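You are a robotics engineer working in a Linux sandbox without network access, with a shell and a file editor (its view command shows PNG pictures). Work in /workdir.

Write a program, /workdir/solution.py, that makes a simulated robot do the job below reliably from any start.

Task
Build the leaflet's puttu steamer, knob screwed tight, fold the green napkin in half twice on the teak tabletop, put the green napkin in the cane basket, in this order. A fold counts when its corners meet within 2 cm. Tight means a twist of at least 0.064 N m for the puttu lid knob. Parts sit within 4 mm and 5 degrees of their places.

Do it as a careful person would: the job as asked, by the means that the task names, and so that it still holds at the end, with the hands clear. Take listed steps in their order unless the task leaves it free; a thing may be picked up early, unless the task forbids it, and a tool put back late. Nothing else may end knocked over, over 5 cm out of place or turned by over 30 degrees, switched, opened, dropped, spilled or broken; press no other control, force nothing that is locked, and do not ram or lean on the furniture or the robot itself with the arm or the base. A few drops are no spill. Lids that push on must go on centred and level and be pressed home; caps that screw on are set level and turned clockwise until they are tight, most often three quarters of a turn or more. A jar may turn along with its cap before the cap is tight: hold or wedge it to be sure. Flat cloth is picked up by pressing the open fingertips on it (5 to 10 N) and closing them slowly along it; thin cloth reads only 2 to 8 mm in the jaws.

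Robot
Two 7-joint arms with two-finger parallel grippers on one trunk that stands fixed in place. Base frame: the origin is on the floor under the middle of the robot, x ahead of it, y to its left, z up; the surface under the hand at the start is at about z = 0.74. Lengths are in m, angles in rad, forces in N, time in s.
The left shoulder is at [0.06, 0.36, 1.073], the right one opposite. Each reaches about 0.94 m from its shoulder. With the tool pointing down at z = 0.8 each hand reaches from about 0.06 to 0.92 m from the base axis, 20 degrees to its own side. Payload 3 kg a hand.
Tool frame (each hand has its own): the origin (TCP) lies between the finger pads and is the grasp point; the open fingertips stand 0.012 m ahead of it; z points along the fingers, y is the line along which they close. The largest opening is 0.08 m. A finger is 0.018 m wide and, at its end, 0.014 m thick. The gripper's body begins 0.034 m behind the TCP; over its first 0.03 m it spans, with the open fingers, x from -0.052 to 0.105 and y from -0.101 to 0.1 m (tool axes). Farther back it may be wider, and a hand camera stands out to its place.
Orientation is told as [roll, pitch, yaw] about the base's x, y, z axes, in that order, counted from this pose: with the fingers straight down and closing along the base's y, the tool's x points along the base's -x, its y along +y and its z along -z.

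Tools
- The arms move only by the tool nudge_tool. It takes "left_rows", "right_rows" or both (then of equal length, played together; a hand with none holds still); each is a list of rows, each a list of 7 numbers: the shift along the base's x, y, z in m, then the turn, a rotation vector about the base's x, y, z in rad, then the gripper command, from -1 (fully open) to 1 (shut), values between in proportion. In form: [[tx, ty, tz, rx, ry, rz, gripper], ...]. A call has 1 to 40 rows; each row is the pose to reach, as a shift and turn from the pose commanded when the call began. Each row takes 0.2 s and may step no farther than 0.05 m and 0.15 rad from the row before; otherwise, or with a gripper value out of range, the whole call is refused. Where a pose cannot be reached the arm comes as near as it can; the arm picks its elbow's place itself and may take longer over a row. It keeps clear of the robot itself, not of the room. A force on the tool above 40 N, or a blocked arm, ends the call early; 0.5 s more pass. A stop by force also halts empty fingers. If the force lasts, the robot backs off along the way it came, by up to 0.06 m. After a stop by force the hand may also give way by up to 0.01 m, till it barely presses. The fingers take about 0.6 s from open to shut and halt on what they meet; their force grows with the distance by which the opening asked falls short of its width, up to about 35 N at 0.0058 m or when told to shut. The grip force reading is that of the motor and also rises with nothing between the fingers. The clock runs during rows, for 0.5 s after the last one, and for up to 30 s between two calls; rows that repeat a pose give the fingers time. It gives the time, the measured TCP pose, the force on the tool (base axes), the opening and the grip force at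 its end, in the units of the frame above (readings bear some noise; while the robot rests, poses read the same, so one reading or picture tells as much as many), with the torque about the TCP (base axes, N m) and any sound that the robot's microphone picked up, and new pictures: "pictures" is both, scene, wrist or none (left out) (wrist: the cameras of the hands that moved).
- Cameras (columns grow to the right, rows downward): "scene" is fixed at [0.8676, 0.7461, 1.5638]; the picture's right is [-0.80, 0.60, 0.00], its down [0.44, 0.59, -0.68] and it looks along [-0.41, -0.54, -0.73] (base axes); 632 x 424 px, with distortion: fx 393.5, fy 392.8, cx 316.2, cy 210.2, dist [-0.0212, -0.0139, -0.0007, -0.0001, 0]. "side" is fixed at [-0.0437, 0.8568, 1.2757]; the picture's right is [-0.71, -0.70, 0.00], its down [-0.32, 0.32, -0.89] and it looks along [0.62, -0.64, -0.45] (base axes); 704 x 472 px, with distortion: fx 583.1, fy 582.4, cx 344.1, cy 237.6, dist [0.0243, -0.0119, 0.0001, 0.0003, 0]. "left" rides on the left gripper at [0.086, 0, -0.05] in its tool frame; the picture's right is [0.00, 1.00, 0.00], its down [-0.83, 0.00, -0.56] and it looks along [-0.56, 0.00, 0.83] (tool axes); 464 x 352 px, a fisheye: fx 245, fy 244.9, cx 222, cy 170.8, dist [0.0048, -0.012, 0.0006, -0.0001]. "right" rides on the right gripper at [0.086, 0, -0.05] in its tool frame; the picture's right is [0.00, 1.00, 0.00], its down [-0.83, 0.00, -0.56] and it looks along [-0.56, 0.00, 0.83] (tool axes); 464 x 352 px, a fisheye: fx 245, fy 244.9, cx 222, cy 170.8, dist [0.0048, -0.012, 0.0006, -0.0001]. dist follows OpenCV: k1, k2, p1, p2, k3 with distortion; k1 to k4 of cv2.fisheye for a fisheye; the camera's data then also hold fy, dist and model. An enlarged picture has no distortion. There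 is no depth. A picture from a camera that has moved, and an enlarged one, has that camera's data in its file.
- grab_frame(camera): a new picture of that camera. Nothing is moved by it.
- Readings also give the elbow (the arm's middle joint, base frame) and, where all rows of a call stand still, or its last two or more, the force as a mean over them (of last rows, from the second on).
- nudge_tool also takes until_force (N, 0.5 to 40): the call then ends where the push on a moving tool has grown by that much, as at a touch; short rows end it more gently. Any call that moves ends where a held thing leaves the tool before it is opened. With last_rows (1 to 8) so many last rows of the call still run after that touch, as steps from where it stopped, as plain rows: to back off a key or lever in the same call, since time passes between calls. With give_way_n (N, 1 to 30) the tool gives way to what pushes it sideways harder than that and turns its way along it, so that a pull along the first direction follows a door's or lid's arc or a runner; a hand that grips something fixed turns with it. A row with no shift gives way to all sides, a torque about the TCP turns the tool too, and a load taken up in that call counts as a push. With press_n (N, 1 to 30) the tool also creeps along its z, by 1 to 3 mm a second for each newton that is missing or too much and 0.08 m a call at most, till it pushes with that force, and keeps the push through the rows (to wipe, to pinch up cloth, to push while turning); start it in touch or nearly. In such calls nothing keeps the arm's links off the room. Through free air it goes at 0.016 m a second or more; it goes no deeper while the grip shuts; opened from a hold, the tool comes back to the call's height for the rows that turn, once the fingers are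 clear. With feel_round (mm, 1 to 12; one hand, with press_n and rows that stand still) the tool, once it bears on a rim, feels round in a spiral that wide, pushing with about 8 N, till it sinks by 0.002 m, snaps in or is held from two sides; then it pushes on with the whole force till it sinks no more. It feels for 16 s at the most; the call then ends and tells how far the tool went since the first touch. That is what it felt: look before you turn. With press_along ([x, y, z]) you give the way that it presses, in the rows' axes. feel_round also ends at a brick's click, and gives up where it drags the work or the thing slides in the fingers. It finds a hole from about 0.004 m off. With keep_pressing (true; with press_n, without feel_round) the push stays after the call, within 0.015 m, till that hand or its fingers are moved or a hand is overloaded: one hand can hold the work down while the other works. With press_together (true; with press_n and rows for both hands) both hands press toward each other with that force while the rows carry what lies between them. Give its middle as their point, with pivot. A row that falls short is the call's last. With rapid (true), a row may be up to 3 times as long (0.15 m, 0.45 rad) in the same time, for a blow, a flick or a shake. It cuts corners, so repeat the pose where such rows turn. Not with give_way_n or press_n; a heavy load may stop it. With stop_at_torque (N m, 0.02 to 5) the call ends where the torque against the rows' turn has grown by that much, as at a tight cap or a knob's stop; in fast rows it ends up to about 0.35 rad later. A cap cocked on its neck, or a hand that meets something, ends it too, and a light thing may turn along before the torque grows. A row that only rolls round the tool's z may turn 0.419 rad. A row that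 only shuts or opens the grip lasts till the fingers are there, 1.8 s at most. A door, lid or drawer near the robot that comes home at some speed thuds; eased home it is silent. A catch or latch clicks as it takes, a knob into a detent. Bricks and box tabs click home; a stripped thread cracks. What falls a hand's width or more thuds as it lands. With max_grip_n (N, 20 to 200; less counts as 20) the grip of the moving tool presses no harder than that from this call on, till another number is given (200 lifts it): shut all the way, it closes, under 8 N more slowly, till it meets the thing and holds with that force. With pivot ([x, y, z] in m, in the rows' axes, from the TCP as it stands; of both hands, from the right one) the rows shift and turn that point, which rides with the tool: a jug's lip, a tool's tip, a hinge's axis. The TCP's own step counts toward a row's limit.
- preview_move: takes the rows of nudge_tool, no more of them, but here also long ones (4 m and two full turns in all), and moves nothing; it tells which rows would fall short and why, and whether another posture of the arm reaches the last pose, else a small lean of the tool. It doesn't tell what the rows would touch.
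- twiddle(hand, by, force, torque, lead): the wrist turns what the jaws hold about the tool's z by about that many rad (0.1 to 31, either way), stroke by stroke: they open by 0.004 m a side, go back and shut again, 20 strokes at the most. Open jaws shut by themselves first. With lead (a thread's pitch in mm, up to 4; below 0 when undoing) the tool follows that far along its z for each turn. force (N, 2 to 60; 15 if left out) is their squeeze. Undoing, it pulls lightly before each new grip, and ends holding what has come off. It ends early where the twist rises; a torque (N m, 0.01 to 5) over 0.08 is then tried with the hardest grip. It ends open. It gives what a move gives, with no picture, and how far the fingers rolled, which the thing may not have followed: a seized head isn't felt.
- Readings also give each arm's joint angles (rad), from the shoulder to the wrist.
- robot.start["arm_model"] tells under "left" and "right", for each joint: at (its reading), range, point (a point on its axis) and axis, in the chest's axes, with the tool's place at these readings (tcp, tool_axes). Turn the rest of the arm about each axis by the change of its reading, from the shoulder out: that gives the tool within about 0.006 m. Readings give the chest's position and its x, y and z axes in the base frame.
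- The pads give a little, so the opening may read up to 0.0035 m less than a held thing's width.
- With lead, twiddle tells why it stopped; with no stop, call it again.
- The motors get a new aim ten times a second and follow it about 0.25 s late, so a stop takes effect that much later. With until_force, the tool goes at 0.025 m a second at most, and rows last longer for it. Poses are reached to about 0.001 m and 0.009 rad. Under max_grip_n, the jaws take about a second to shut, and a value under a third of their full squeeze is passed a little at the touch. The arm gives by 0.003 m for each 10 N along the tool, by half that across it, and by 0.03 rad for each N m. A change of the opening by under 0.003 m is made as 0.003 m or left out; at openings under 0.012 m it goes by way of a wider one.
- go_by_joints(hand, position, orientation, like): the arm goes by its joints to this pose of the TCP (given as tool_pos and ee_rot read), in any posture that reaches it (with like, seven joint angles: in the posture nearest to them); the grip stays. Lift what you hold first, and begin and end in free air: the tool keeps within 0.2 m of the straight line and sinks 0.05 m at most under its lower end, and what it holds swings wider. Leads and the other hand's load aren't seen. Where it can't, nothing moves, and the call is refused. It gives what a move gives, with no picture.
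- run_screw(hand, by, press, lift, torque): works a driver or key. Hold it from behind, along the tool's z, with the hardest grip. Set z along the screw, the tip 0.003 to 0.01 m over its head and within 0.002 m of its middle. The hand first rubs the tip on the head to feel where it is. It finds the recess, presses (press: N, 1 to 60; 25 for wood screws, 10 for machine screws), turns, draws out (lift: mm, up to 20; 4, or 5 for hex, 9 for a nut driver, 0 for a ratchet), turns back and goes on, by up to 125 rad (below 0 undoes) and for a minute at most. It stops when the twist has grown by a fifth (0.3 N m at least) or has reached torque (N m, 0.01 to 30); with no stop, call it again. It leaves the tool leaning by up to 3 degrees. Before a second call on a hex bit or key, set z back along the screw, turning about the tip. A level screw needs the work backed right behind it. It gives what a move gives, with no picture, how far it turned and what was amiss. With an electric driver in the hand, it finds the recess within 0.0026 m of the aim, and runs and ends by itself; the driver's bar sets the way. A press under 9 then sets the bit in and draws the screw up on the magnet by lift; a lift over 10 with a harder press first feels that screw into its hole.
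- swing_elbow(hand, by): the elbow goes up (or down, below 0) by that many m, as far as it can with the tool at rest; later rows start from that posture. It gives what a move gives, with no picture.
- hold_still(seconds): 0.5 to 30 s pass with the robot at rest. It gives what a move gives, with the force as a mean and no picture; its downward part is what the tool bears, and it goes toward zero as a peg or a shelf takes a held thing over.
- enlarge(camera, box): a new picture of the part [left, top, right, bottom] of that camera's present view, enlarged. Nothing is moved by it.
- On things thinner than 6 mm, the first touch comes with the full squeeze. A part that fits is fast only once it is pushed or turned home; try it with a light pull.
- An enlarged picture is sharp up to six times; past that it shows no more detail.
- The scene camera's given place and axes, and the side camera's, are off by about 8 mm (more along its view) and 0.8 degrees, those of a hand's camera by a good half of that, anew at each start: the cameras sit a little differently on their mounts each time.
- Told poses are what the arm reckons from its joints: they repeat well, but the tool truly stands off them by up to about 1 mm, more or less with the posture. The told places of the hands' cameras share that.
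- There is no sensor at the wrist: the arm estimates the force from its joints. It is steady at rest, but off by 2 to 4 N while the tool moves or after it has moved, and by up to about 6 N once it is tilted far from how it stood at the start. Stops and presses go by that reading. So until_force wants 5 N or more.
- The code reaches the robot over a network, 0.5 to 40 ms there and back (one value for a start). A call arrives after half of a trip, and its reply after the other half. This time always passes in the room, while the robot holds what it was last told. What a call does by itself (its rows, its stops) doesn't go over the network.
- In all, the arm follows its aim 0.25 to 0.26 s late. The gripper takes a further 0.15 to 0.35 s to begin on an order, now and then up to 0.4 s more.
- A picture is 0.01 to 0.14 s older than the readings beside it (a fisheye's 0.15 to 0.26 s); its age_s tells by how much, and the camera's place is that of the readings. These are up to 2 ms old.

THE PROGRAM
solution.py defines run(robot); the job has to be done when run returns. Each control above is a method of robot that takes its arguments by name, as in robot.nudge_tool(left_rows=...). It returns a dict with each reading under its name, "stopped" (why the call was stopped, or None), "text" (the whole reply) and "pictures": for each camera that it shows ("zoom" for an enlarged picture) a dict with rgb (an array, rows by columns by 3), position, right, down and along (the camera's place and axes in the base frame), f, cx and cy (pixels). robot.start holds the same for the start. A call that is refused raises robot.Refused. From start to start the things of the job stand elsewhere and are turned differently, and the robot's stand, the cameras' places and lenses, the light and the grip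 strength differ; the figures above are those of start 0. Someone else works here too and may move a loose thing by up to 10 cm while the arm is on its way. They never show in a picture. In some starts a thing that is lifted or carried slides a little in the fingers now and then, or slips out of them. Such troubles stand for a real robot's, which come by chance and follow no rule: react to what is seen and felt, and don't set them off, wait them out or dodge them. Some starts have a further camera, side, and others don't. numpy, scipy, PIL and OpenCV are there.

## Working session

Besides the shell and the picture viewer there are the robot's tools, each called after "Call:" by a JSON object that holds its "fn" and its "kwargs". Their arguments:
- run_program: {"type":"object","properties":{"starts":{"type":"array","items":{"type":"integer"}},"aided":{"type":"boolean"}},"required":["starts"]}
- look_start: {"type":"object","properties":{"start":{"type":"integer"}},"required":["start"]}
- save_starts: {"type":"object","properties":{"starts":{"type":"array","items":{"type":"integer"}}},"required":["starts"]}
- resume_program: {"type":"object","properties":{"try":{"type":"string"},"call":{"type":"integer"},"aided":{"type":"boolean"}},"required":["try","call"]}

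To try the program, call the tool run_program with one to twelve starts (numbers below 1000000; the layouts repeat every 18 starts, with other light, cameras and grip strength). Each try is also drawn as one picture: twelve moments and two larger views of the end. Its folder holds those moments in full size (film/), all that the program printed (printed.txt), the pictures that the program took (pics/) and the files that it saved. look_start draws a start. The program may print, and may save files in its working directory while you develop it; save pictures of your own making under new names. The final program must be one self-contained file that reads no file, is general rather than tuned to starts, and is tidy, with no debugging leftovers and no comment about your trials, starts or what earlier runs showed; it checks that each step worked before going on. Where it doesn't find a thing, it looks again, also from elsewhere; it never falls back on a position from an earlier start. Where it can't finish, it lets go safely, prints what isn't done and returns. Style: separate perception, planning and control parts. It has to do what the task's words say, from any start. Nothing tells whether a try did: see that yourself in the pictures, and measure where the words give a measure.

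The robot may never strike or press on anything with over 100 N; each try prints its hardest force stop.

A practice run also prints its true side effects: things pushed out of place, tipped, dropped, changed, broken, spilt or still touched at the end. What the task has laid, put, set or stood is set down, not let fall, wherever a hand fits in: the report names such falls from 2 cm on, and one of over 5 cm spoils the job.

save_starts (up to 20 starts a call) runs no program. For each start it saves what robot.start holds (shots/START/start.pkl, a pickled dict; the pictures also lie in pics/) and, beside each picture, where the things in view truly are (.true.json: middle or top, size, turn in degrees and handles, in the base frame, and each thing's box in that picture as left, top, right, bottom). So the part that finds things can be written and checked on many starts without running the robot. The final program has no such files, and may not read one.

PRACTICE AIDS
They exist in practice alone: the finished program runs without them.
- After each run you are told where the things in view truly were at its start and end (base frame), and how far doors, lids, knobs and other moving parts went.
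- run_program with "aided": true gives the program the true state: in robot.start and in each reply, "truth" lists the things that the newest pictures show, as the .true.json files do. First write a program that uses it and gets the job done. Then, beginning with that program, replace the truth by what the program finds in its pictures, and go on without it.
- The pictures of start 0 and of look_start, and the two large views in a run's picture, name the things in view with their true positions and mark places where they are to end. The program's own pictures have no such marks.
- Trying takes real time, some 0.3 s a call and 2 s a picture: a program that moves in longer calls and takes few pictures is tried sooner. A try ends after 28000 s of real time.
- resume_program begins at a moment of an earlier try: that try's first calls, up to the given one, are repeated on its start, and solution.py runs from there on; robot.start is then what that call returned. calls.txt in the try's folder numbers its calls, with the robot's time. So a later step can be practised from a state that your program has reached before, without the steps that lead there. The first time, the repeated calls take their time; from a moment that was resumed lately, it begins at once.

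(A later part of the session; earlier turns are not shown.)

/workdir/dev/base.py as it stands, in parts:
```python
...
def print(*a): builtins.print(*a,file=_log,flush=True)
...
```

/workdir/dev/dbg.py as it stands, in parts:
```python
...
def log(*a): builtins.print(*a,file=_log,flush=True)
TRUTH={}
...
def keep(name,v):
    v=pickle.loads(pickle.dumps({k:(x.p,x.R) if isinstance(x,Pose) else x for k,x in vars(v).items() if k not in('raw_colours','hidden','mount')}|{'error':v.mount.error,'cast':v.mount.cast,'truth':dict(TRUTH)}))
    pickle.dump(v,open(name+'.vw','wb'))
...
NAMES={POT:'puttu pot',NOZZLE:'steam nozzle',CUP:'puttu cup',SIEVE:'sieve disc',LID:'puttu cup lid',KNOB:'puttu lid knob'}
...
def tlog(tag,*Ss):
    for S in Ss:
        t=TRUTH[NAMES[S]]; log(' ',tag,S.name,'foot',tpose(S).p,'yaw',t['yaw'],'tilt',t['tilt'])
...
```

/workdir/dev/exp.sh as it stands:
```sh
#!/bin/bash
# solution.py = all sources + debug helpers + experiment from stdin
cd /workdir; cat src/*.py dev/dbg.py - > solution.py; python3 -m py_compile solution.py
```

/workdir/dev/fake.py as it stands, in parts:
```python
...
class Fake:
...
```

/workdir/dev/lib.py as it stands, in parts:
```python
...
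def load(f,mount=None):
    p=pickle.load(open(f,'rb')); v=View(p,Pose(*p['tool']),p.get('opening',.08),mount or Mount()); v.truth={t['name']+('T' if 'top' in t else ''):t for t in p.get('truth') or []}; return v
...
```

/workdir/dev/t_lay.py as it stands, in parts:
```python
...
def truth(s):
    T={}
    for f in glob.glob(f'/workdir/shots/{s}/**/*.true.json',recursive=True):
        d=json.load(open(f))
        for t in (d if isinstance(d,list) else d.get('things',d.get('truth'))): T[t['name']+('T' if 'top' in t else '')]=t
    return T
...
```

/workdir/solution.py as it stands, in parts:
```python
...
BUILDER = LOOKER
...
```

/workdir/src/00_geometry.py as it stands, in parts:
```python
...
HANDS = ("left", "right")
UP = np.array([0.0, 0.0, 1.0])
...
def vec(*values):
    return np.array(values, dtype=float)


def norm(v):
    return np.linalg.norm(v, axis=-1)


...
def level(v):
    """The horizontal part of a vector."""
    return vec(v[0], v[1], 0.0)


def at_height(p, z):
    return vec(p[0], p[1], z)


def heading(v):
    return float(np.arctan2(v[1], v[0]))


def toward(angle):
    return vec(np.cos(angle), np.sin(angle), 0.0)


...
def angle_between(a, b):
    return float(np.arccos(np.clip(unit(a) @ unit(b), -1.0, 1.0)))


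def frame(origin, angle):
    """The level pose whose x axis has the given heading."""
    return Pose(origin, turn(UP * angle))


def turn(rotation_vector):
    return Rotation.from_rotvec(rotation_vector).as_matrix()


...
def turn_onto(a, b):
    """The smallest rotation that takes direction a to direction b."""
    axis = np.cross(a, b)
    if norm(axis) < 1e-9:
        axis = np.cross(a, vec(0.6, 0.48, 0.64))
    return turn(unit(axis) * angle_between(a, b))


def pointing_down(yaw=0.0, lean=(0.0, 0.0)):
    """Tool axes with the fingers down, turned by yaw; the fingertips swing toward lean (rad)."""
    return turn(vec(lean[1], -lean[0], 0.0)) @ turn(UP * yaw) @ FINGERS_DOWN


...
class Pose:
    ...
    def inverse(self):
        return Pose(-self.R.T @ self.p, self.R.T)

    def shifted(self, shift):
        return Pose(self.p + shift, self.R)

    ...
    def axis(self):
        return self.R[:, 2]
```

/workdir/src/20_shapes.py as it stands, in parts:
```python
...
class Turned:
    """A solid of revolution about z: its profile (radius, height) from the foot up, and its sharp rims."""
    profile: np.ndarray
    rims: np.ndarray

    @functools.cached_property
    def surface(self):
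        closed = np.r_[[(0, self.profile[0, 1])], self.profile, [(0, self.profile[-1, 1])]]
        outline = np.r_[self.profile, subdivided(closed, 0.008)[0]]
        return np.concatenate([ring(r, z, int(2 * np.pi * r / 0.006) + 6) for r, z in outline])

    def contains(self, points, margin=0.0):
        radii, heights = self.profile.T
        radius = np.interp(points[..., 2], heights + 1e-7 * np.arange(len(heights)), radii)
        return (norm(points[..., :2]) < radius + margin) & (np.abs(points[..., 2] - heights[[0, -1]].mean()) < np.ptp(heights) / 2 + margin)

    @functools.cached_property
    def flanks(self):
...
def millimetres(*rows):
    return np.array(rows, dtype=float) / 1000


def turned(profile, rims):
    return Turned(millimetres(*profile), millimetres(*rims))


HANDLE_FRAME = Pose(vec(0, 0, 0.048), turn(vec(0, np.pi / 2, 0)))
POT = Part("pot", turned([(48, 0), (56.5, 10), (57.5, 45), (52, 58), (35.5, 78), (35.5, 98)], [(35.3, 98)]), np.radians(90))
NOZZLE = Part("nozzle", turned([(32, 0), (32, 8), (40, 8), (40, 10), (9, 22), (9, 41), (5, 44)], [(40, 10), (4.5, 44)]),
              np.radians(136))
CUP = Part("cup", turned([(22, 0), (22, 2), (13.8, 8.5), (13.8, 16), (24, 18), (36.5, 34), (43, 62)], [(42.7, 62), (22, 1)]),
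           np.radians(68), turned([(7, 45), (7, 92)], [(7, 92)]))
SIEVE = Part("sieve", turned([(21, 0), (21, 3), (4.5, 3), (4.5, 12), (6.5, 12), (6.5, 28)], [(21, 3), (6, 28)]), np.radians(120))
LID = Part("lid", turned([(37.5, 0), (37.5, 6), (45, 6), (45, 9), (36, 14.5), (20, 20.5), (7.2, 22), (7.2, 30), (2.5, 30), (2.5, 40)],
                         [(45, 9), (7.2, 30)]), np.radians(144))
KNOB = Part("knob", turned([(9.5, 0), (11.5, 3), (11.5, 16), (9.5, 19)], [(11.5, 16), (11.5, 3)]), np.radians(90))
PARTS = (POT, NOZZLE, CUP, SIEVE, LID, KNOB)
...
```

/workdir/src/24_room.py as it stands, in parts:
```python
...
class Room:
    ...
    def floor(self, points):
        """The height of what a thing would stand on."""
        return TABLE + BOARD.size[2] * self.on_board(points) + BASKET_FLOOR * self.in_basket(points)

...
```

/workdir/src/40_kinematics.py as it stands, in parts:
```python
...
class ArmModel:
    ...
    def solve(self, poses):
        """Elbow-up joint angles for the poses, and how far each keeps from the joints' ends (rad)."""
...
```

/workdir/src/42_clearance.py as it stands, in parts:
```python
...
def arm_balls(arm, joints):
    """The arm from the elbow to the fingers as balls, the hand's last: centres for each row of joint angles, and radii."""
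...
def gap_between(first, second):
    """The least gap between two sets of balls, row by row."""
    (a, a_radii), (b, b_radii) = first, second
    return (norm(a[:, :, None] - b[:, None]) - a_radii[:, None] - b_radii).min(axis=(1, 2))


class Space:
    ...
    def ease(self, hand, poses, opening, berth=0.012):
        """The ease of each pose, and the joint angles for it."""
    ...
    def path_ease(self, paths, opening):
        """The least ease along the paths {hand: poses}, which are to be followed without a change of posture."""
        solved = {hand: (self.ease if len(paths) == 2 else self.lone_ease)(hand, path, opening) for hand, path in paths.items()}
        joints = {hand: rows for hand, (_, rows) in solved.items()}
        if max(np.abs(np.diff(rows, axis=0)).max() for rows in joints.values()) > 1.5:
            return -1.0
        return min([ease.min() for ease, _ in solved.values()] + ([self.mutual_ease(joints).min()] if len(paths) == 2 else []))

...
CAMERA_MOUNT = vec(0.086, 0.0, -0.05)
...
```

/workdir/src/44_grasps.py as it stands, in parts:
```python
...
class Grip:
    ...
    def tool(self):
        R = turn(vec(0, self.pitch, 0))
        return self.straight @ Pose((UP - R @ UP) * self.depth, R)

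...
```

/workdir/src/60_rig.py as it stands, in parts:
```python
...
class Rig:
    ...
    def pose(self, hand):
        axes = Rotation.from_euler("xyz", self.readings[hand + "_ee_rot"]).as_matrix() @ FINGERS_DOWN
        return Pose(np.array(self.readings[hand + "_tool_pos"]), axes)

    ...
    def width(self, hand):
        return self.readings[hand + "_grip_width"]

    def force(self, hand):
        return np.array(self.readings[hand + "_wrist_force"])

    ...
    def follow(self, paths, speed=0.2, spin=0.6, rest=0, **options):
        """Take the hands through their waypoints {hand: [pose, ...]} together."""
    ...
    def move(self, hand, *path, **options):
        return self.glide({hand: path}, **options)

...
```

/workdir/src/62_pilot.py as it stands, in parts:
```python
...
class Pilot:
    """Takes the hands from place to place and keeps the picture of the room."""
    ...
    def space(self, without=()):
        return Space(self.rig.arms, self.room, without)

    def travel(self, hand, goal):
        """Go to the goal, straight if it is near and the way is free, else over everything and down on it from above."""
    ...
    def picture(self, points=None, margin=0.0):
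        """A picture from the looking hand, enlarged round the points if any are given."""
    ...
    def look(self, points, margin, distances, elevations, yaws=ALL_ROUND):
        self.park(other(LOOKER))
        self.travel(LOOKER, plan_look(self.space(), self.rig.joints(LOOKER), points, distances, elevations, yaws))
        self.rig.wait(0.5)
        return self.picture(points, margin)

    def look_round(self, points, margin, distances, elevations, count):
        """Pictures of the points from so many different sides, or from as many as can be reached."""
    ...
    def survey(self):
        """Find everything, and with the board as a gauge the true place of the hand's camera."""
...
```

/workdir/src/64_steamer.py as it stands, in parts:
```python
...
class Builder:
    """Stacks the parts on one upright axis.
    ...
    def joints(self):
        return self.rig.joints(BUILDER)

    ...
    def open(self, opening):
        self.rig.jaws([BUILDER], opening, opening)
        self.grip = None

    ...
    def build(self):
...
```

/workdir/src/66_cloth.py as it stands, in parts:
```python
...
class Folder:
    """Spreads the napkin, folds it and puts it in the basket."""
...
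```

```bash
    def __init__(self, pilot):
        self.pilot, self.rig, self.room = pilot, pilot.rig, pilot.room
        self.stack, self.foot, self.grip, self.last_setting = [], None, None, None

    @property
    def tool(self):
        return self.rig.pose(BUILDER)

    @property
    def joints(self):
        return self.rig.joints(BUILDER)

    def is_holding(self):
        return self.grip is not None and abs(self.rig.width(BUILDER) - self.grip.width) < min(0.005, self.grip.width - 0.0004) + 0.002 * (self.grip.width < 0.005)

    def check_hold(self):
        if not self.is_holding():
            raise StepFailed(f"the {self.grip.part.name} is not in the fingers")

    def creep(self, goal):
        """Move slowly to the goal; tells whether a touch ended the move."""
        return bool(self.rig.follow({BUILDER: [goal]}, speed=0.022, until_force=TOUCH_FORCE)["stopped"])

    def press(self, force, rows=4):
        return self.rig.play({BUILDER: [(self.tool, self.rig.opening[BUILDER])] * rows}, press_n=force)

    def close(self, grip):
        self.grip = grip
        self.rig.jaws([BUILDER], (2 * grip.width + grip.ready) / 3, grip.asked, grip.asked)
        if not self.is_holding():
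            self.rig.jaws([BUILDER], grip.asked, grip.asked)
        self.check_hold()

    def open(self, opening):
        self.rig.jaws([BUILDER], opening, opening)
        self.grip = None

    def withdraw(self):
        """Open the fingers, draw them off and open them wide."""
        if self.grip is not None:
            self.open(self.grip.ready if self.grip.asked else min(self.grip.ready, self.grip.width + 0.014))
        self.rig.follow({BUILDER: [backed(self.tool)]}, speed=0.12)
        self.rig.opening[BUILDER] = FULL_OPENING
        self.rig.follow({BUILDER: [self.pilot.space().lifted(BUILDER, self.tool, self.tool.p[2] + 0.02)]}, speed=0.04)

    def grasp(self, grip, pose):
        """Bring the fingers round the part that has this pose, and close them."""
        goal = pose @ grip.tool
        self.pilot.travel(BUILDER, backed(goal))
        self.open(grip.ready)
        self.rig.move(BUILDER, backed(goal, 0.04), within=0.001, speed=0.1)
        if self.creep(goal) and norm(self.tool.p - goal.p) > 0.004:
            raise StepFailed(f"the fingers ran into something on the way to the {grip.part.name}")
        self.close(grip)

    def bob(self):
        """Lift the held part off its support and stand it there again, so that it follows the fingers."""
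        start = self.tool
        self.rig.follow({BUILDER: [start.raised(0.003), start]}, speed=0.01)

    def grasp_centred(self, first, second, pose):
        self.grasp(first, pose)
        self.bob()
        self.open(first.ready)
        self.rig.move(BUILDER, Pose(self.tool.p, (pose @ second.tool).R), within=0.0006, spin=ROLL_SPEED)
        self.close(second)

    def carry(self, goals):
        """Carry the held part to over the easiest of the goals for the tool, and give that goal."""
        part = self.grip.part
        goal, path = plan_transfer(self.pilot.space([part]), self.grip, self.tool, goals)
        try:
            self.rig.move(BUILDER, path[0], speed=0.06)
            self.check_hold()
            self.rig.move(BUILDER, *path[1:], within=0.001, speed=0.16, spin=ROLL_SPEED)
        finally:
            self.room.parts[part] = self.tool @ self.grip.tool.inverse()
        self.check_hold()
        return goal

    def lower(self, goal):
        """Lower the held part till it bears; gives the tool's height over the goal."""
        if not self.creep(goal.raised(0.012)):
            self.rig.move(BUILDER, goal.raised(0.011), within=0.0004, speed=0.02)
        for _ in range(2):
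            touched = self.rig.follow({BUILDER: [goal.raised(-0.012)]}, speed=0.012, until_force=TOUCH_FORCE)["stopped"]
            if not touched or self.tool.p[2] < goal.p[2] + 0.006:
                break
        if touched:
            self.press(TOUCH_FORCE, 3)
        self.check_hold()
        self.room.parts[self.grip.part] = self.tool @ self.grip.tool.inverse()
        return self.tool.p[2] - goal.p[2]

    def set_down(self, spot=None):
        """Stand the held part on the spot, or on a free one near by."""
        if spot is None:
            spot = free_spot(self.pilot.space([self.grip.part]), self.grip.part, self.tool.p)
        self.lower(self.carry(settings(self.grip, spot)))
        self.withdraw()

    def clear_hand(self):
        """After a mishap: set down what is still held, and take the hand away."""
        if self.is_holding():
            self.set_down()
        else:
            self.withdraw()

    def relocate(self, part, pose, spot=None):
        self.grasp(plan_pick(self.pilot.space([part]), part, pose, self.joints), pose)
        self.set_down(spot)

    def take(self, part):
        """End up holding the part upright and on the tool's axis."""
        for _ in range(7):
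            pose = self.pilot.locate(part)
            upright = frame(at_height(pose.p, self.room.floor(pose.p)), heading(pose.R[:, 0]))
            upright = upright.shifted(level(pose.axis) * part.body.rims[0, 1])
            grips = stands_firm(self.room, part, pose) and plan_centring(self.pilot.space([part]), part, upright, self.joints)
            try:
                if grips:
                    return self.grasp_centred(*grips, upright)
                self.relocate(part, pose)
            except StepFailed as trouble:
                print(f"Taking the {part.name}: {trouble}.")
                self.clear_hand()
        raise StepFailed(f"the {part.name} could not be taken")

    def centre_stack(self, top, pose):
        """Draw the top part of the stack onto the tool's axis, which becomes the steamer's."""
        foot = pose @ (UP * top.body.rims[0, 1])
        floor = self.room.floor(foot)
        for part in {top, *self.stack}:
            self.room.parts[part] = frame(at_height(foot, floor + SEAT_HEIGHTS[part]), heading(self.room.parts[part].R[:, 0]))
        grips = plan_centring(self.pilot.space([top, SIEVE] if SIEVE in self.stack else [top]), top, self.room.parts[top], self.joints)
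        if grips is None:
            raise StepFailed("the hand has no room at the steamer")
        self.grasp_centred(*grips, self.room.parts[top])
        self.bob()
        self.foot = at_height(self.tool.p, floor)
        self.withdraw()

    def stand_pot(self):
        site = building_site(self.pilot.space([POT]))
        self.relocate(POT, self.pilot.locate(POT), site)
        self.centre_stack(POT, self.room.parts[POT])

    def snap_cup(self):
        """Press the cup home, held as it is and then, if need be, with shut fingers on its floor."""
        if "snap" in self.press(30, 7)["text"]:
            return
        self.open(0.0)
        self.creep(self.tool.raised(-0.022))
        if "snap" not in self.press(30, 9)["text"]:
            raise StepFailed("the cup did not click onto the nozzle")

    def roll(self, axis, angle, **options):
        """Turn the tool about the steamer's axis, anticlockwise for an angle above 0."""
        count = int(abs(angle) / 2.6) + 1
        start = heading(-self.tool.R[:, 0])
        for share in np.arange(1, count + 1) / count:
            goal = Pose(at_height(axis, self.tool.p[2]), pointing_down(start + share * angle))
            if self.rig.follow({BUILDER: [goal]}, spin=ROLL_SPEED, **options)["stopped"]:
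                raise StepFailed("the hand was stopped while it turned the knob")

    def screw(self, axis, angle):
        """Turn the held knob down by the angle, stroke by stroke; the push keeps the lid from turning along."""
        arm, grip = self.rig.arms[BUILDER], self.grip
        while angle > 0.05:
            if self.joints[6] - arm.low[6] - 0.3 < min(angle, 1.0):
                self.open(grip.width + 0.012)
                self.roll(axis, min(arm.high[6] - 0.3 - self.joints[6], angle))
                self.close(grip)
            stroke = min(self.joints[6] - arm.low[6] - 0.3, angle)
            angle -= stroke
            self.roll(axis, -stroke, press_n=15 if angle < 2 else 8)

    def tighten_knob(self, axis):
        """Screw the knob down till the cup turns along, which under the push takes well over the twist asked for."""
        grip, start = self.grip, self.tool.p[2]
        self.screw(axis, 2 * np.pi * THREAD_TURNS + 1.0)
        for _ in range(3):
            end, before = self.tool, self.room.parts[CUP]
            self.withdraw()
            views = self.pilot.look_round(np.array([before @ (UP * 0.05)]), 0.11, (0.24, 0.28), (1.0, 0.85, 1.15), 2)
            self.room.parts[CUP] = with_handle(CUP, before, views)
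            if angle_between(self.room.parts[CUP].R[:, 0], before.R[:, 0]) > 0.3:
                return
            self.grasp(grip, Pose(at_height(axis, end.p[2]), end.R) @ grip.tool.inverse())
            self.screw(axis, 4.0)
        sunk = start - self.tool.p[2]
        self.withdraw()
        if sunk < 0.7 * THREAD_TURNS * THREAD_PITCH:
            raise StepFailed("the knob does not screw down")

    def add(self, part):
        self.take(part)
        seat = self.foot + UP * (SEAT_HEIGHTS[part] + {CUP: 0.001, KNOB: THREAD_TURNS * THREAD_PITCH}.get(part, 0.0))
        goals = settings(self.grip, seat)
        goal = self.carry([Pose(goals[0].p, self.last_setting.R)] if part is KNOB else goals)
        height = self.lower(goal)
        if part is KNOB and SEAT_TOLERANCE < height < 0.01:
            self.rig.play({BUILDER: [(self.tool, self.grip.asked)] * 3}, press_n=8, feel_round=3)
            height = self.tool.p[2] - goal.p[2]
        if abs(height) > SEAT_TOLERANCE:
            raise StepFailed(f"the {part.name} came to rest {1000 * height:.0f} mm off the height of its seat")
        self.last_setting = goal
        if part is KNOB:
            self.tighten_knob(self.tool.p)
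            return
        if part is CUP:
            self.snap_cup()
        self.withdraw()

    def recover(self, part):
        """Get the part off the steamer, see how much of that still stands, and find its axis anew."""
        if not self.is_holding() and part is not POT:
            self.withdraw()
            pose = self.pilot.locate(part)
            if self.room.rise(pose.p) > 0.06:
                self.relocate(part, pose)
        else:
            self.clear_hand()
        while self.stack:
            top = CUP if self.stack[-1] is SIEVE else self.stack[-1]
            pose = self.pilot.locate(top)
            if angle_between(pose.axis, UP) < 0.2 and abs(self.room.rise(pose.p) - SEAT_HEIGHTS[top]) < 0.012 and top is not POT:
                return self.centre_stack(top, pose)
            del self.stack[self.stack.index(top):]

    def build(self):
        mishaps = 0
        while len(self.stack) < len(PARTS):
            part = PARTS[len(self.stack)]
            try:
                self.stand_pot() if part is POT else self.add(part)
                self.stack.append(part)
            except StepFailed as trouble:
                print(f"Building the steamer: {trouble}.")
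                mishaps += 1
                if mishaps > 7:
                    raise
                self.recover(part)


EOF
python3 - <<'EOF'
import re
s=open('/workdir/src/42_clearance.py').read()
s=s.replace('''    def route(self, hand, start, goal, opening, load=0.0):
        """The lowest poses over start and goal between which the arm can swing by its joints; load hangs under the TCP."""
        arm, routes = self.arms[hand], []
        for height in np.arange(0.88, 1.2, 0.06) + load:''','''    def is_short_way(self, hand, start, goal, joints):
        """Whether the hand can go straight to a near goal with room to spare, and the arm's posture has not strayed."""
        if norm(goal.p - start.p) > 0.2 or norm(turn_vector(goal.R @ start.R.T)) > 2.2:
            return False
        ease, angles = self.lone_ease(hand, [start.blend(goal, share) for share in np.linspace(0, 1, 12)], FULL_OPENING, 0.02)
        return ease[1:-1].min() > 0.5 and np.abs(np.diff(np.r_[[joints], angles], axis=0)).max() < 0.4

    def route(self, hand, start, goal, opening):
        """The lowest poses over start and goal between which the arm can swing by its joints."""
        arm, routes = self.arms[hand], []
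        for height in np.arange(0.88, 1.2, 0.06):''')
s=s.replace('''            below = np.array([pose.p - UP * load for pose in poses])
            room = min(self.arm_room(hand, between).min(), self.hand_room(poses, opening, 0.05).min(), self.tree.query(below)[0].min() - load / 2)
''','''            room = min(self.arm_room(hand, between).min(), self.hand_room(poses, opening, 0.05).min())
''')
open('/workdir/src/42_clearance.py','w').write(s)
s=open('/workdir/src/30_napkin.py').read()
s=s.replace('''def evenly_spaced(''','''def rough_napkin(view):
    """Points round the napkin, wherever on the table the view shows it; none where it does not."""
    plan = whole_table(view)
    try:
        return plan.outline(napkin_patch(plan))[::10]
    except StepFailed:
        return np.empty((0, 3))


def evenly_spaced(''')
open('/workdir/src/30_napkin.py','w').write(s)
EOF
cat > dev/t_asm.py <<'EOF'
exec(open('/workdir/dev/lib.py').read())
for d in sorted(glob.glob('runs/027_*'))[int(sys.argv[1])::int(sys.argv[2])]:
    t0=time.time(); M=Mount(); o=load(d+'/over.pkl',M); V=[load(d+'/s%d.pkl'%i,M) for i in range(3)]; T=V[-1].truth; M.cast=colour_cast(o)
    R=find_room(o); R.board=fit({BOARD:R.board},[o]+V,(.012,.008,.005,.003,.002,.0015),mount=M)[BOARD]; R=replace(find_room(o),board=R.board)
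    for P in (POT,LID,NOZZLE,CUP,SIEVE,KNOB):
        q=find_part(P,V,R)
        if q: R.parts[P]=q
    F=R.parts=fit({BOARD:R.board,**R.parts},V+[o],FINE,mount=M); R.board=F.pop(BOARD); R.napkin=rough_napkin(o)
    print(d[-2:],'%.0fs'%(time.time()-t0),' | '.join('%s %s t%d/%d'%(P.name,np.round(1000*(middle(P,F[P])-T[NAMES[P]]['centre'])).astype(int),np.degrees(angle_between(F[P].axis,UP)),T[NAMES[P]]['tilt']) if P in F else P.name+' NONE' for P in PARTS),flush=True)
    pickle.dump({'front':R.front,'ends':R.ends,'napkin':R.napkin,**{k:(getattr(R,k).p,getattr(R,k).R) for k in('board','basket','leaflet')},'parts':{P.name:(q.p,q.R) for P,q in F.items()}},open('tmp/room%s.pkl'%d[-2:],'wb'))
EOF
(python3 dev/t_asm.py 0 2 > tmp/t0.txt 2>&1 & python3 dev/t_asm.py 1 2 > tmp/t1.txt 2>&1; wait); cat tmp/t0.txt tmp/t1.txt
```

```text
19 4s pot [ 0  5 -3] t1/0 | nozzle [1 3 0] t2/0 | cup [ 1  4 -2] t4/0 | sieve [-2  2  0] t21/25 | lid [-1  0 -3] t2/0 | knob [-1  1 -6] t98/0
21 7s pot [ 7  0 -3] t4/0 | nozzle [ 5  1 -2] t6/0 | cup [ 4  0 -3] t2/0 | sieve [-1  2 -1] t2/0 | lid [ 0 -1 -2] t13/14 | knob [ 2  0 -8] t98/0
23 4s pot [ 1 -5 -1] t8/0 | nozzle [ 0  1 -2] t0/0 | cup [0 1 0] t0/0 | sieve [-3  3 -1] t4/0 | lid [-3  0 -1] t1/0 | knob [-4  3 -8] t30/0
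28 4s pot [ 2  1 -1] t10/13 | nozzle [3 3 0] t2/0 | cup [0 5 0] t4/0 | sieve [ 1  4 -1] t4/0 | lid [ 0  3 -1] t1/0 | knob [-2  2 -4] t14/0
31 4s pot [ 3 -6 -1] t6/0 | nozzle [ 3  0 -3] t4/0 | cup [ 3 -2 -1] t1/0 | sieve [ 1  0 -2] t2/0 | lid [ 0 -1 -2] t3/0 | knob [ 1  3 -7] t35/89
33 4s pot [ 2 -3 -5] t0/0 | nozzle [ 3 -1  0] t4/0 | cup [ 3 -1 -2] t1/0 | sieve [ 2 -2 -2] t2/0 | lid [ 0 -3 -3] t1/0 | knob [ 3 -1 -7] t31/0
20 6s pot [ 3 -3 -2] t5/0 | nozzle [ 1  4 -2] t15/18 | cup [2 2 1] t2/0 | sieve [ 0  2 -3] t4/0 | lid [ 0  1 -1] t2/0 | knob [ 4  2 -8] t38/0
22 4s pot [ 2 -8 -2] t6/0 | nozzle [ 1 -3 -1] t2/0 | cup [-1 -1 -1] t1/0 | sieve [-1 -1  0] t2/0 | lid [-1 -2 -1] t1/0 | knob [-1 -2 -6] t23/0
26 5s pot [-1  0 -5] t2/0 | nozzle [ 0 -1 -1] t15/18 | cup [-4 -4 -1] t64/65 | sieve [-2  2 -1] t5/0 | lid [-4 -3 -1] t3/0 | knob [-4  4 -2] t118/180
30 5s pot [ 1 -1 -4] t0/0 | nozzle [ 2 -1 -1] t1/0 | cup [0 1 0] t3/0 | sieve [0 2 0] t23/25 | lid [-1  1 -1] t1/0 | knob [-2 -1 -4] t22/32
32 4s pot [ 2 -7 -3] t6/0 | nozzle [ 2  1 -3] t15/19 | cup [3 1 0] t5/0 | sieve [ 0 -1 -1] t4/0 | lid [ 0 -3 -2] t3/0 | knob [ 1  0 -8] t100/0
35 5s pot [ 3  1 -5] t0/0 | nozzle [ 3  1 -2] t14/16 | cup [-1  0 -1] t66/65 | sieve [0 3 0] t3/0 | lid [-1  2 -1] t1/0 | knob [ 2 -1 -2] t20/0
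```

```bash
cd /workdir; cat > dev/t_dry.py <<'EOF'
exec(open('/workdir/dev/lib.py').read()); exec(open('/workdir/dev/fake.py').read())
import traceback
_nudge=Fake.nudge_tool
def nudge(s,**k):
    r=_nudge(s,**k); r['stopped']=None; r['text']='snap'; return r
Fake.nudge_tool=nudge
Builder.is_holding=lambda s:s.grip is not None
def lower(s,goal):
    s.rig.move(BUILDER,goal); q=s.tool@s.grip.tool.inverse(); P=s.grip.part; t=angle_between(q.axis,UP)
    if t>.05:
        c=q@(UP*P.height/2); R=np.eye(3) if t<.7 else turn_onto(q.axis,level(q.axis))@q.R; q=Pose(at_height(c,s.room.floor(c)+.0095+.002*(t>.7))-R@(UP*P.height/2),R)
    s.room.parts[P]=q; return 0.0
Builder.lower=lower
def inspect(s,part,pose):
    middle = np.array([pose @ (UP * part.height / 2)]); distances = 0.16 + part.height / 2 + vec(0, 0.03, 0.07, 0.12)
    v=s.look_round(middle, .05, distances, (1.15, 1.0, 1.3), 2)
    if len(v)<2: out.append('ONE VIEW')
    if part is KNOB and abs(pose.axis[2])<.3: s.look(middle,.05,distances,(.65,.8),heading(pose.axis) + np.add.outer((0, np.pi), (0, -0.25, 0.25, -0.45, 0.45)).ravel())
    return pose
Pilot.inspect=inspect
Pilot.picture=lambda s,*a:type('V',(),{'told':Pose(s.rig.pose('left')@CAMERA_MOUNT,np.eye(3))})
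with_handle=lambda p,q,v:q@frame(np.zeros(3),-1)
_pp=plan_pick
def plan_pick(S,part,pose,j):
    g=_pp(S,part,pose,j); out.append('[%s pitch %.1f left %.1f%s]'%(part.name,g.pitch,g.leftover_tilt,' rim' if g.width<.005 else '')); return g
for n in map(int,sys.argv[1:]):
    out=[]; D=pickle.load(open('tmp/room%d.pkl'%n,'rb')); P=Pilot(Fake(n%18)); R=P.room; R.front,R.ends,R.napkin=D['front'],D['ends'],D['napkin']
    for k in('board','basket','leaflet'): setattr(R,k,Pose(*D[k]))
    R.parts={S:Pose(*D['parts'][S.name]) for S in PARTS}; t=load('runs/027_start%d/s2.pkl'%n).truth['puttu lid knob']
    Rk=turn(toward(-np.pi/2 if n==30 else 1)*np.radians(t['tilt'])); R.parts[KNOB]=Pose(np.array(t['centre'])-Rk@(UP*.0095),Rk)
    B=Builder(P); t0=time.time()
    try: B.build()
    except Exception: traceback.print_exc()
    print(n,'robot %.0f s cpu %.0f s'%(P.rig.readings['time'],time.time()-t0),'site',B.foot,' '.join(out),flush=True)
EOF
(python3 dev/t_dry.py 19 20 21 22 23 26 > tmp/t0.txt 2>&1 & python3 dev/t_dry.py 28 30 31 32 33 35 > tmp/t1.txt 2>&1; wait); cat tmp/t0.txt tmp/t1.txt | cut -c1-250 | head -90
```

```text
Traceback (most recent call last):
  File "/workdir/dev/t_dry.py", line 32, in <module>
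    try: B.build()
         ~~~~~~~^^
  File "<string>", line 2115, in build
  File "<string>", line 2079, in add
  File "<string>", line 1950, in carry
  File "<string>", line 1295, in plan_transfer
StepFailed: there is no way to carry the sieve to its place
Building the steamer: there is no way to carry the sieve to its place.
Building the steamer: there is no way to carry the sieve to its place.
Building the steamer: there is no way to carry the sieve to its place.
Building the steamer: there is no way to carry the sieve to its place.
Building the steamer: there is no way to carry the sieve to its place.
Building the steamer: there is no way to carry the sieve to its place.
Building the steamer: there is no way to carry the sieve to its place.
Building the steamer: there is no way to carry the sieve to its place.
19 robot 477 s cpu 11 s site [0.438  0.8289 0.74  ] [pot pitch 0.0 left 0.0] [sieve pitch 0.0 left 0.0]
Traceback (most recent call last):
  File "/workdir/dev/t_dry.py", line 32, in <module>
    try: B.build()
         ~~~~~~~^^
  File "<string>", line 2115, in build
  File "<string>", line 2079, in add
  File "<string>", line 1950, in carry
  File "<string>", line 1295, in plan_transfer
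StepFailed: there is no way to carry the sieve to its place
Building the steamer: there is no way to carry the sieve to its place.
Building the steamer: there is no way to carry the sieve to its place.
Building the steamer: there is no way to carry the sieve to its place.
Building the steamer: there is no way to carry the sieve to its place.
Building the steamer: there is no way to carry the sieve to its place.
Building the steamer: there is no way to carry the sieve to its place.
Building the steamer: there is no way to carry the sieve to its place.
Building the steamer: there is no way to carry the sieve to its place.
20 robot 477 s cpu 12 s site [0.56   0.7239 0.74  ] [pot pitch 0.0 left 0.0] [nozzle pitch 0.0 left 0.0]
Traceback (most recent call last):
  File "/workdir/dev/t_dry.py", line 32, in <module>
    try: B.build()
         ~~~~~~~^^
  File "<string>", line 2115, in build
  File "<string>", line 2079, in add
  File "<string>", line 1950, in carry
  File "<string>", line 1295, in plan_transfer
StepFailed: there is no way to carry the sieve to its place
Building the steamer: there is no way to carry the sieve to its place.
Building the steamer: there is no way to carry the sieve to its place.
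Building the steamer: there is no way to carry the sieve to its place.
Building the steamer: there is no way to carry the sieve to its place.
Building the steamer: there is no way to carry the sieve to its place.
Building the steamer: there is no way to carry the sieve to its place.
Building the steamer: there is no way to carry the sieve to its place.
Building the steamer: there is no way to carry the sieve to its place.
21 robot 476 s cpu 12 s site [0.394  0.7322 0.74  ] [pot pitch 0.0 left 0.0] [nozzle pitch 0.2 left 0.0]
Traceback (most recent call last):
  File "/workdir/dev/t_dry.py", line 32, in <module>
    try: B.build()
         ~~~~~~~^^
  File "<string>", line 2115, in build
  File "<string>", line 2079, in add
  File "<string>", line 1950, in carry
  File "<string>", line 1295, in plan_transfer
StepFailed: there is no way to carry the sieve to its place
Building the steamer: there is no way to carry the sieve to its place.
Building the steamer: there is no way to carry the sieve to its place.
Building the steamer: there is no way to carry the sieve to its place.
Building the steamer: there is no way to carry the sieve to its place.
Building the steamer: there is no way to carry the sieve to its place.
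Building the steamer: there is no way to carry the sieve to its place.
Building the steamer: there is no way to carry the sieve to its place.
Building the steamer: there is no way to carry the sieve to its place.
22 robot 514 s cpu 13 s site [0.522  0.7649 0.74  ] [pot pitch 0.0 left 0.0] [nozzle pitch -0.4 left 0.0] [cup pitch 0.0 left 0.0 rim] [sieve pitch 0.0 left 0.0]
Traceback (most recent call last):
  File "/workdir/dev/t_dry.py", line 32, in <module>
    try: B.build()
         ~~~~~~~^^
  File "<string>", line 2115, in build
  File "<string>", line 2079, in add
  File "<string>", line 1950, in carry
  File "<string>", line 1295, in plan_transfer
StepFailed: there is no way to carry the sieve to its place
Building the steamer: there is no way to carry the sieve to its place.
Building the steamer: there is no way to carry the sieve to its place.
Building the steamer: there is no way to carry the sieve to its place.
Building the steamer: there is no way to carry the sieve to its place.
Building the steamer: there is no way to carry the sieve to its place.
Building the steamer: there is no way to carry the sieve to its place.
Building the steamer: there is no way to carry the sieve to its place.
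Building the steamer: there is no way to carry the sieve to its place.
23 robot 478 s cpu 11 s site [0.488  0.8096 0.74  ] [pot pitch 0.0 left 0.0] [nozzle pitch 0.0 left 0.0]
```

```bash
cd /workdir; python3 - <<'EOF'
s=open('src/20_shapes.py').read()
s=s.replace('''    rims: np.ndarray

    @functools.cached_property
    def surface(self):
        closed = np.r_[[(0, self.profile[0, 1])], self.profile, [(0, self.profile[-1, 1])]]
''','''    rims: np.ndarray
    is_vessel: bool

    @functools.cached_property
    def surface(self):
        closed = np.r_[[(0, self.profile[0, 1])], self.profile, [(0, self.profile[-1, 1])]][:-1 if self.is_vessel else None]
''')
s=s.replace('''def turned(profile, rims):
    return Turned(millimetres(*profile), millimetres(*rims))''','''def turned(profile, rims, is_vessel=False):
    return Turned(millimetres(*profile), millimetres(*rims), is_vessel)''')
s=s.replace('[(35.3, 98)]), np','[(35.3, 98)], True), np').replace('[(42.7, 62), (22, 1)]),','[(42.7, 62), (22, 1)], True),')
open('src/20_shapes.py','w').write(s)
s=open('src/64_steamer.py').read()
s=s.replace("self.pilot.space([top, SIEVE] if SIEVE in self.stack else [top])","self.pilot.space([top, SIEVE] if top is CUP and SIEVE in self.stack else [top])")
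open('src/64_steamer.py','w').write(s)
EOF
(python3 dev/t_dry.py 19 20 21 22 23 26 > tmp/t0.txt 2>&1 & python3 dev/t_dry.py 28 30 31 32 33 35 > tmp/t1.txt 2>&1; wait); cat tmp/t0.txt tmp/t1.txt | cut -c1-300 | uniq | head -60
```

```text
19 robot 276 s cpu 5 s site [0.438  0.8289 0.74  ] [pot pitch 0.0 left 0.0] [sieve pitch 0.0 left 0.0]
20 robot 276 s cpu 6 s site [0.56   0.7239 0.74  ] [pot pitch 0.0 left 0.0] [nozzle pitch 0.0 left 0.0]
21 robot 300 s cpu 7 s site [0.394  0.7322 0.74  ] [pot pitch 0.0 left 0.0] [nozzle pitch 0.2 left 0.0] [lid pitch 0.0 left 0.0]
22 robot 333 s cpu 8 s site [0.522  0.7649 0.74  ] [pot pitch 0.0 left 0.0] [nozzle pitch -0.4 left 0.0] [cup pitch 0.0 left 0.0 rim] [sieve pitch 0.0 left 0.0] [knob pitch 0.4 left 0.0]
23 robot 275 s cpu 6 s site [0.488  0.8096 0.74  ] [pot pitch 0.0 left 0.0] [nozzle pitch 0.0 left 0.0]
26 robot 362 s cpu 10 s site [0.59   0.7548 0.74  ] [pot pitch 0.0 left 0.0] [nozzle pitch 0.0 left 0.0] [cup pitch 0.0 left 0.0 rim] [sieve pitch 0.0 left 0.0] [knob pitch 2.8 left 2.1] [knob pitch 1.2 left 0.5]
28 robot 263 s cpu 4 s site [0.392  0.8613 0.74  ] [pot pitch 0.0 left 0.0]
30 robot 337 s cpu 7 s site [0.502  0.7313 0.74  ] [pot pitch 0.0 left 0.0] [nozzle pitch -0.4 left 0.0] [cup pitch 0.0 left 0.0] [sieve pitch 0.0 left 0.0] [knob pitch 0.7 left 0.0]
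31 robot 350 s cpu 8 s site [0.512  0.7717 0.74  ] [pot pitch 0.0 left 0.0] [nozzle pitch 0.2 left 0.0] [cup pitch 0.0 left 0.0 rim] [knob pitch 1.5 left 0.8] [knob pitch -0.9 left 0.5]
32 robot 298 s cpu 6 s site [0.44   0.8525 0.74  ] [pot pitch 0.0 left 0.0] [nozzle pitch -0.1 left 0.0] [cup pitch 0.0 left 0.0]
33 robot 309 s cpu 8 s site [0.42   0.8353 0.74  ] [pot pitch 0.0 left 0.0] [nozzle pitch -0.3 left 0.0] [cup pitch 0.0 left 0.0 rim] [sieve pitch 0.0 left 0.0]
35 robot 336 s cpu 8 s site [0.34   0.8338 0.74  ] [pot pitch 0.0 left 0.0] [nozzle pitch -0.3 left 0.0] [cup pitch 0.6 left 0.0 rim] [sieve pitch 0.0 left 0.0] [knob pitch 0.4 left 0.0]
```

```bash
cd /workdir; cat > tmp/a_common.py <<'EOF'
def tcheck(tag,S,q):
    t=TRUTH.get(NAMES[S])
    if t and q is not None: log('  ',tag,S.name,'err',np.round(1000*(q@vec(.0245*(S is CUP),0,S.height/2)-t['centre']),1),'tilt %.0f/%d'%(np.degrees(angle_between(q.axis,UP)),t['tilt']),'true',t['centre'],t['yaw'])
    else: log('  ',tag,S.name,'NONE',t and t['centre'])
CNT=[0]; KEEP=[True]
_lr=Pilot.look
def _lk(P,*a,**k):
    v=_lr(P,*a,**k); CNT[0]+=1
    if KEEP[0]: keep('v%02d'%CNT[0],v)
    return v
Pilot.look=_lk
_insp=Pilot.inspect
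def inspect(P,S,q):
    n=CNT[0]; r=_insp(P,S,q); tcheck('inspect v%d-%d #%d t%s'%(n+1,CNT[0],P.rig.ncall,P.rig.readings['time']),S,r); return r
Pilot.inspect=inspect
_low=Builder.lower
def lower(B,goal):
    h=_low(B,goal); log('   lower',B.grip.part.name,'h %.1f'%(1000*h),'dxy',np.round(1000*(B.tool.p-goal.p)[:2],1),'w',B.rig.width('left'),'F',B.rig.force('left')); tcheck('held',B.grip.part,B.room.parts[B.grip.part]); return h
Builder.lower=lower
_cl=Builder.close
def close(B,g):
    try: _cl(B,g)
    finally: log('   close',g.part.name,'pitch %.1f'%g.pitch,B.rig.width('left'),g.width)
Builder.close=close
_add=Builder.add
def add(B,S):
    _add(B,S); B.pilot.picture(); log('ADDED',S.name,'#%d'%B.rig.ncall,'t',B.rig.readings['time'],'real %.0f'%(time.time()-T0),'foot',B.foot); tlog('on',*[x for x in B.stack+[S] if NAMES[x] in TRUTH])
Builder.add=add
_sc=Builder.screw
def screw(B,a,n):
    z=B.tool.p[2]; y=[TRUTH[NAMES[S]]['yaw'] for S in (KNOB,LID,CUP)]; _sc(B,a,n); log('   screw %.1f sunk %.1f'%(n,1000*(z-B.tool.p[2])),'yaws',y,[TRUTH[NAMES[S]]['yaw'] for S in (KNOB,LID,CUP)],'T',B.rig.readings['left_wrist_torque'])
Builder.screw=screw
def print(*a): log('PRINT',*a); builtins.print(*a)
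EOF
cat > tmp/e_b1.py <<'EOF'
def arm_survey(P,n):
    g=P.rig; R=P.room; rng=np.random.default_rng(int(1e6*abs(P.mount.error[0]))); lane=(R.board.p[1]+R.basket.p[1])/2; F=Folder(P); rec=[]
    while n:
        mid=vec(R.front+rng.uniform(.1,.35),lane+rng.uniform(-.15,.15),rng.choice([.85,.85,1.1])); psi=rng.choice([-1,1])*rng.uniform(.5,1.6); lean=rng.choice([0,.2]); S=P.space()
        def poses(span): return {h:frame(mid,psi)@Pose(vec(0,s*span/2,0),pointing_down(-s*np.pi/2,(0,-s*lean))) for h,s in zip(HANDS,(1,-1))}
        a,b=poses(.38),poses(.12)
        if min(S.ease(h,[a[h],b[h]],.05)[0].min() for h in HANDS)<.3 or S.path_ease({h:[a[h],a[h]] for h in HANDS},.05)<.3: continue
        n-=1
        try:
            for h in HANDS: P.travel(h,a[h].shifted(vec(0,.07 if h=='left' else -.07,.05)))
            g.opening.update(left=.05,right=.05); g.follow({h:[a[h]] for h in HANDS}); r=g.follow({h:[b[h]] for h in HANDS},speed=.05)
            span=norm(g.pose('left').p-g.pose('right').p); J={h:g.joints(h)[None] for h in HANDS}; M={h:g.arms[h].solve([g.pose(h)])[0] for h in HANDS}
            gap=lambda J:gap_between(*(arm_balls(g.arms[h],J[h]) for h in HANDS))[0]
            log('ARM mid',mid,'psi %.2f lean %.1f span %.3f gap %.3f model %.3f'%(psi,lean,span,gap(J),gap(M)),r['stopped']); rec.append((mid,psi,lean,span,J,M,r['stopped'],r['text']))
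            g.follow({h:[a[h]] for h in HANDS}); g.follow({h:[a[h].shifted(vec(0,.1 if h=='left' else -.1,.05))] for h in HANDS})
        except StepFailed as e: log('ARM fail',mid,psi,e,[g.joints(h) for h in HANDS]); rec.append((mid,psi,lean,None,{h:g.joints(h)[None] for h in HANDS},None,str(e),''))
        pickle.dump(rec,open('arm.pkl','wb'))
@guarded
def run(P):
    import traceback
    P.survey(); log('mount',P.mount.error*1000,'front',P.room.front)
    for S in PARTS: tcheck('survey',S,P.room.parts.get(S))
    B=Builder(P)
    try: B.build()
    except Exception: log(traceback.format_exc())
    arm_survey(P,5)
EOF
cat tmp/a_common.py tmp/e_b1.py | dev/exp.sh; echo ok
```

```text
ok
```

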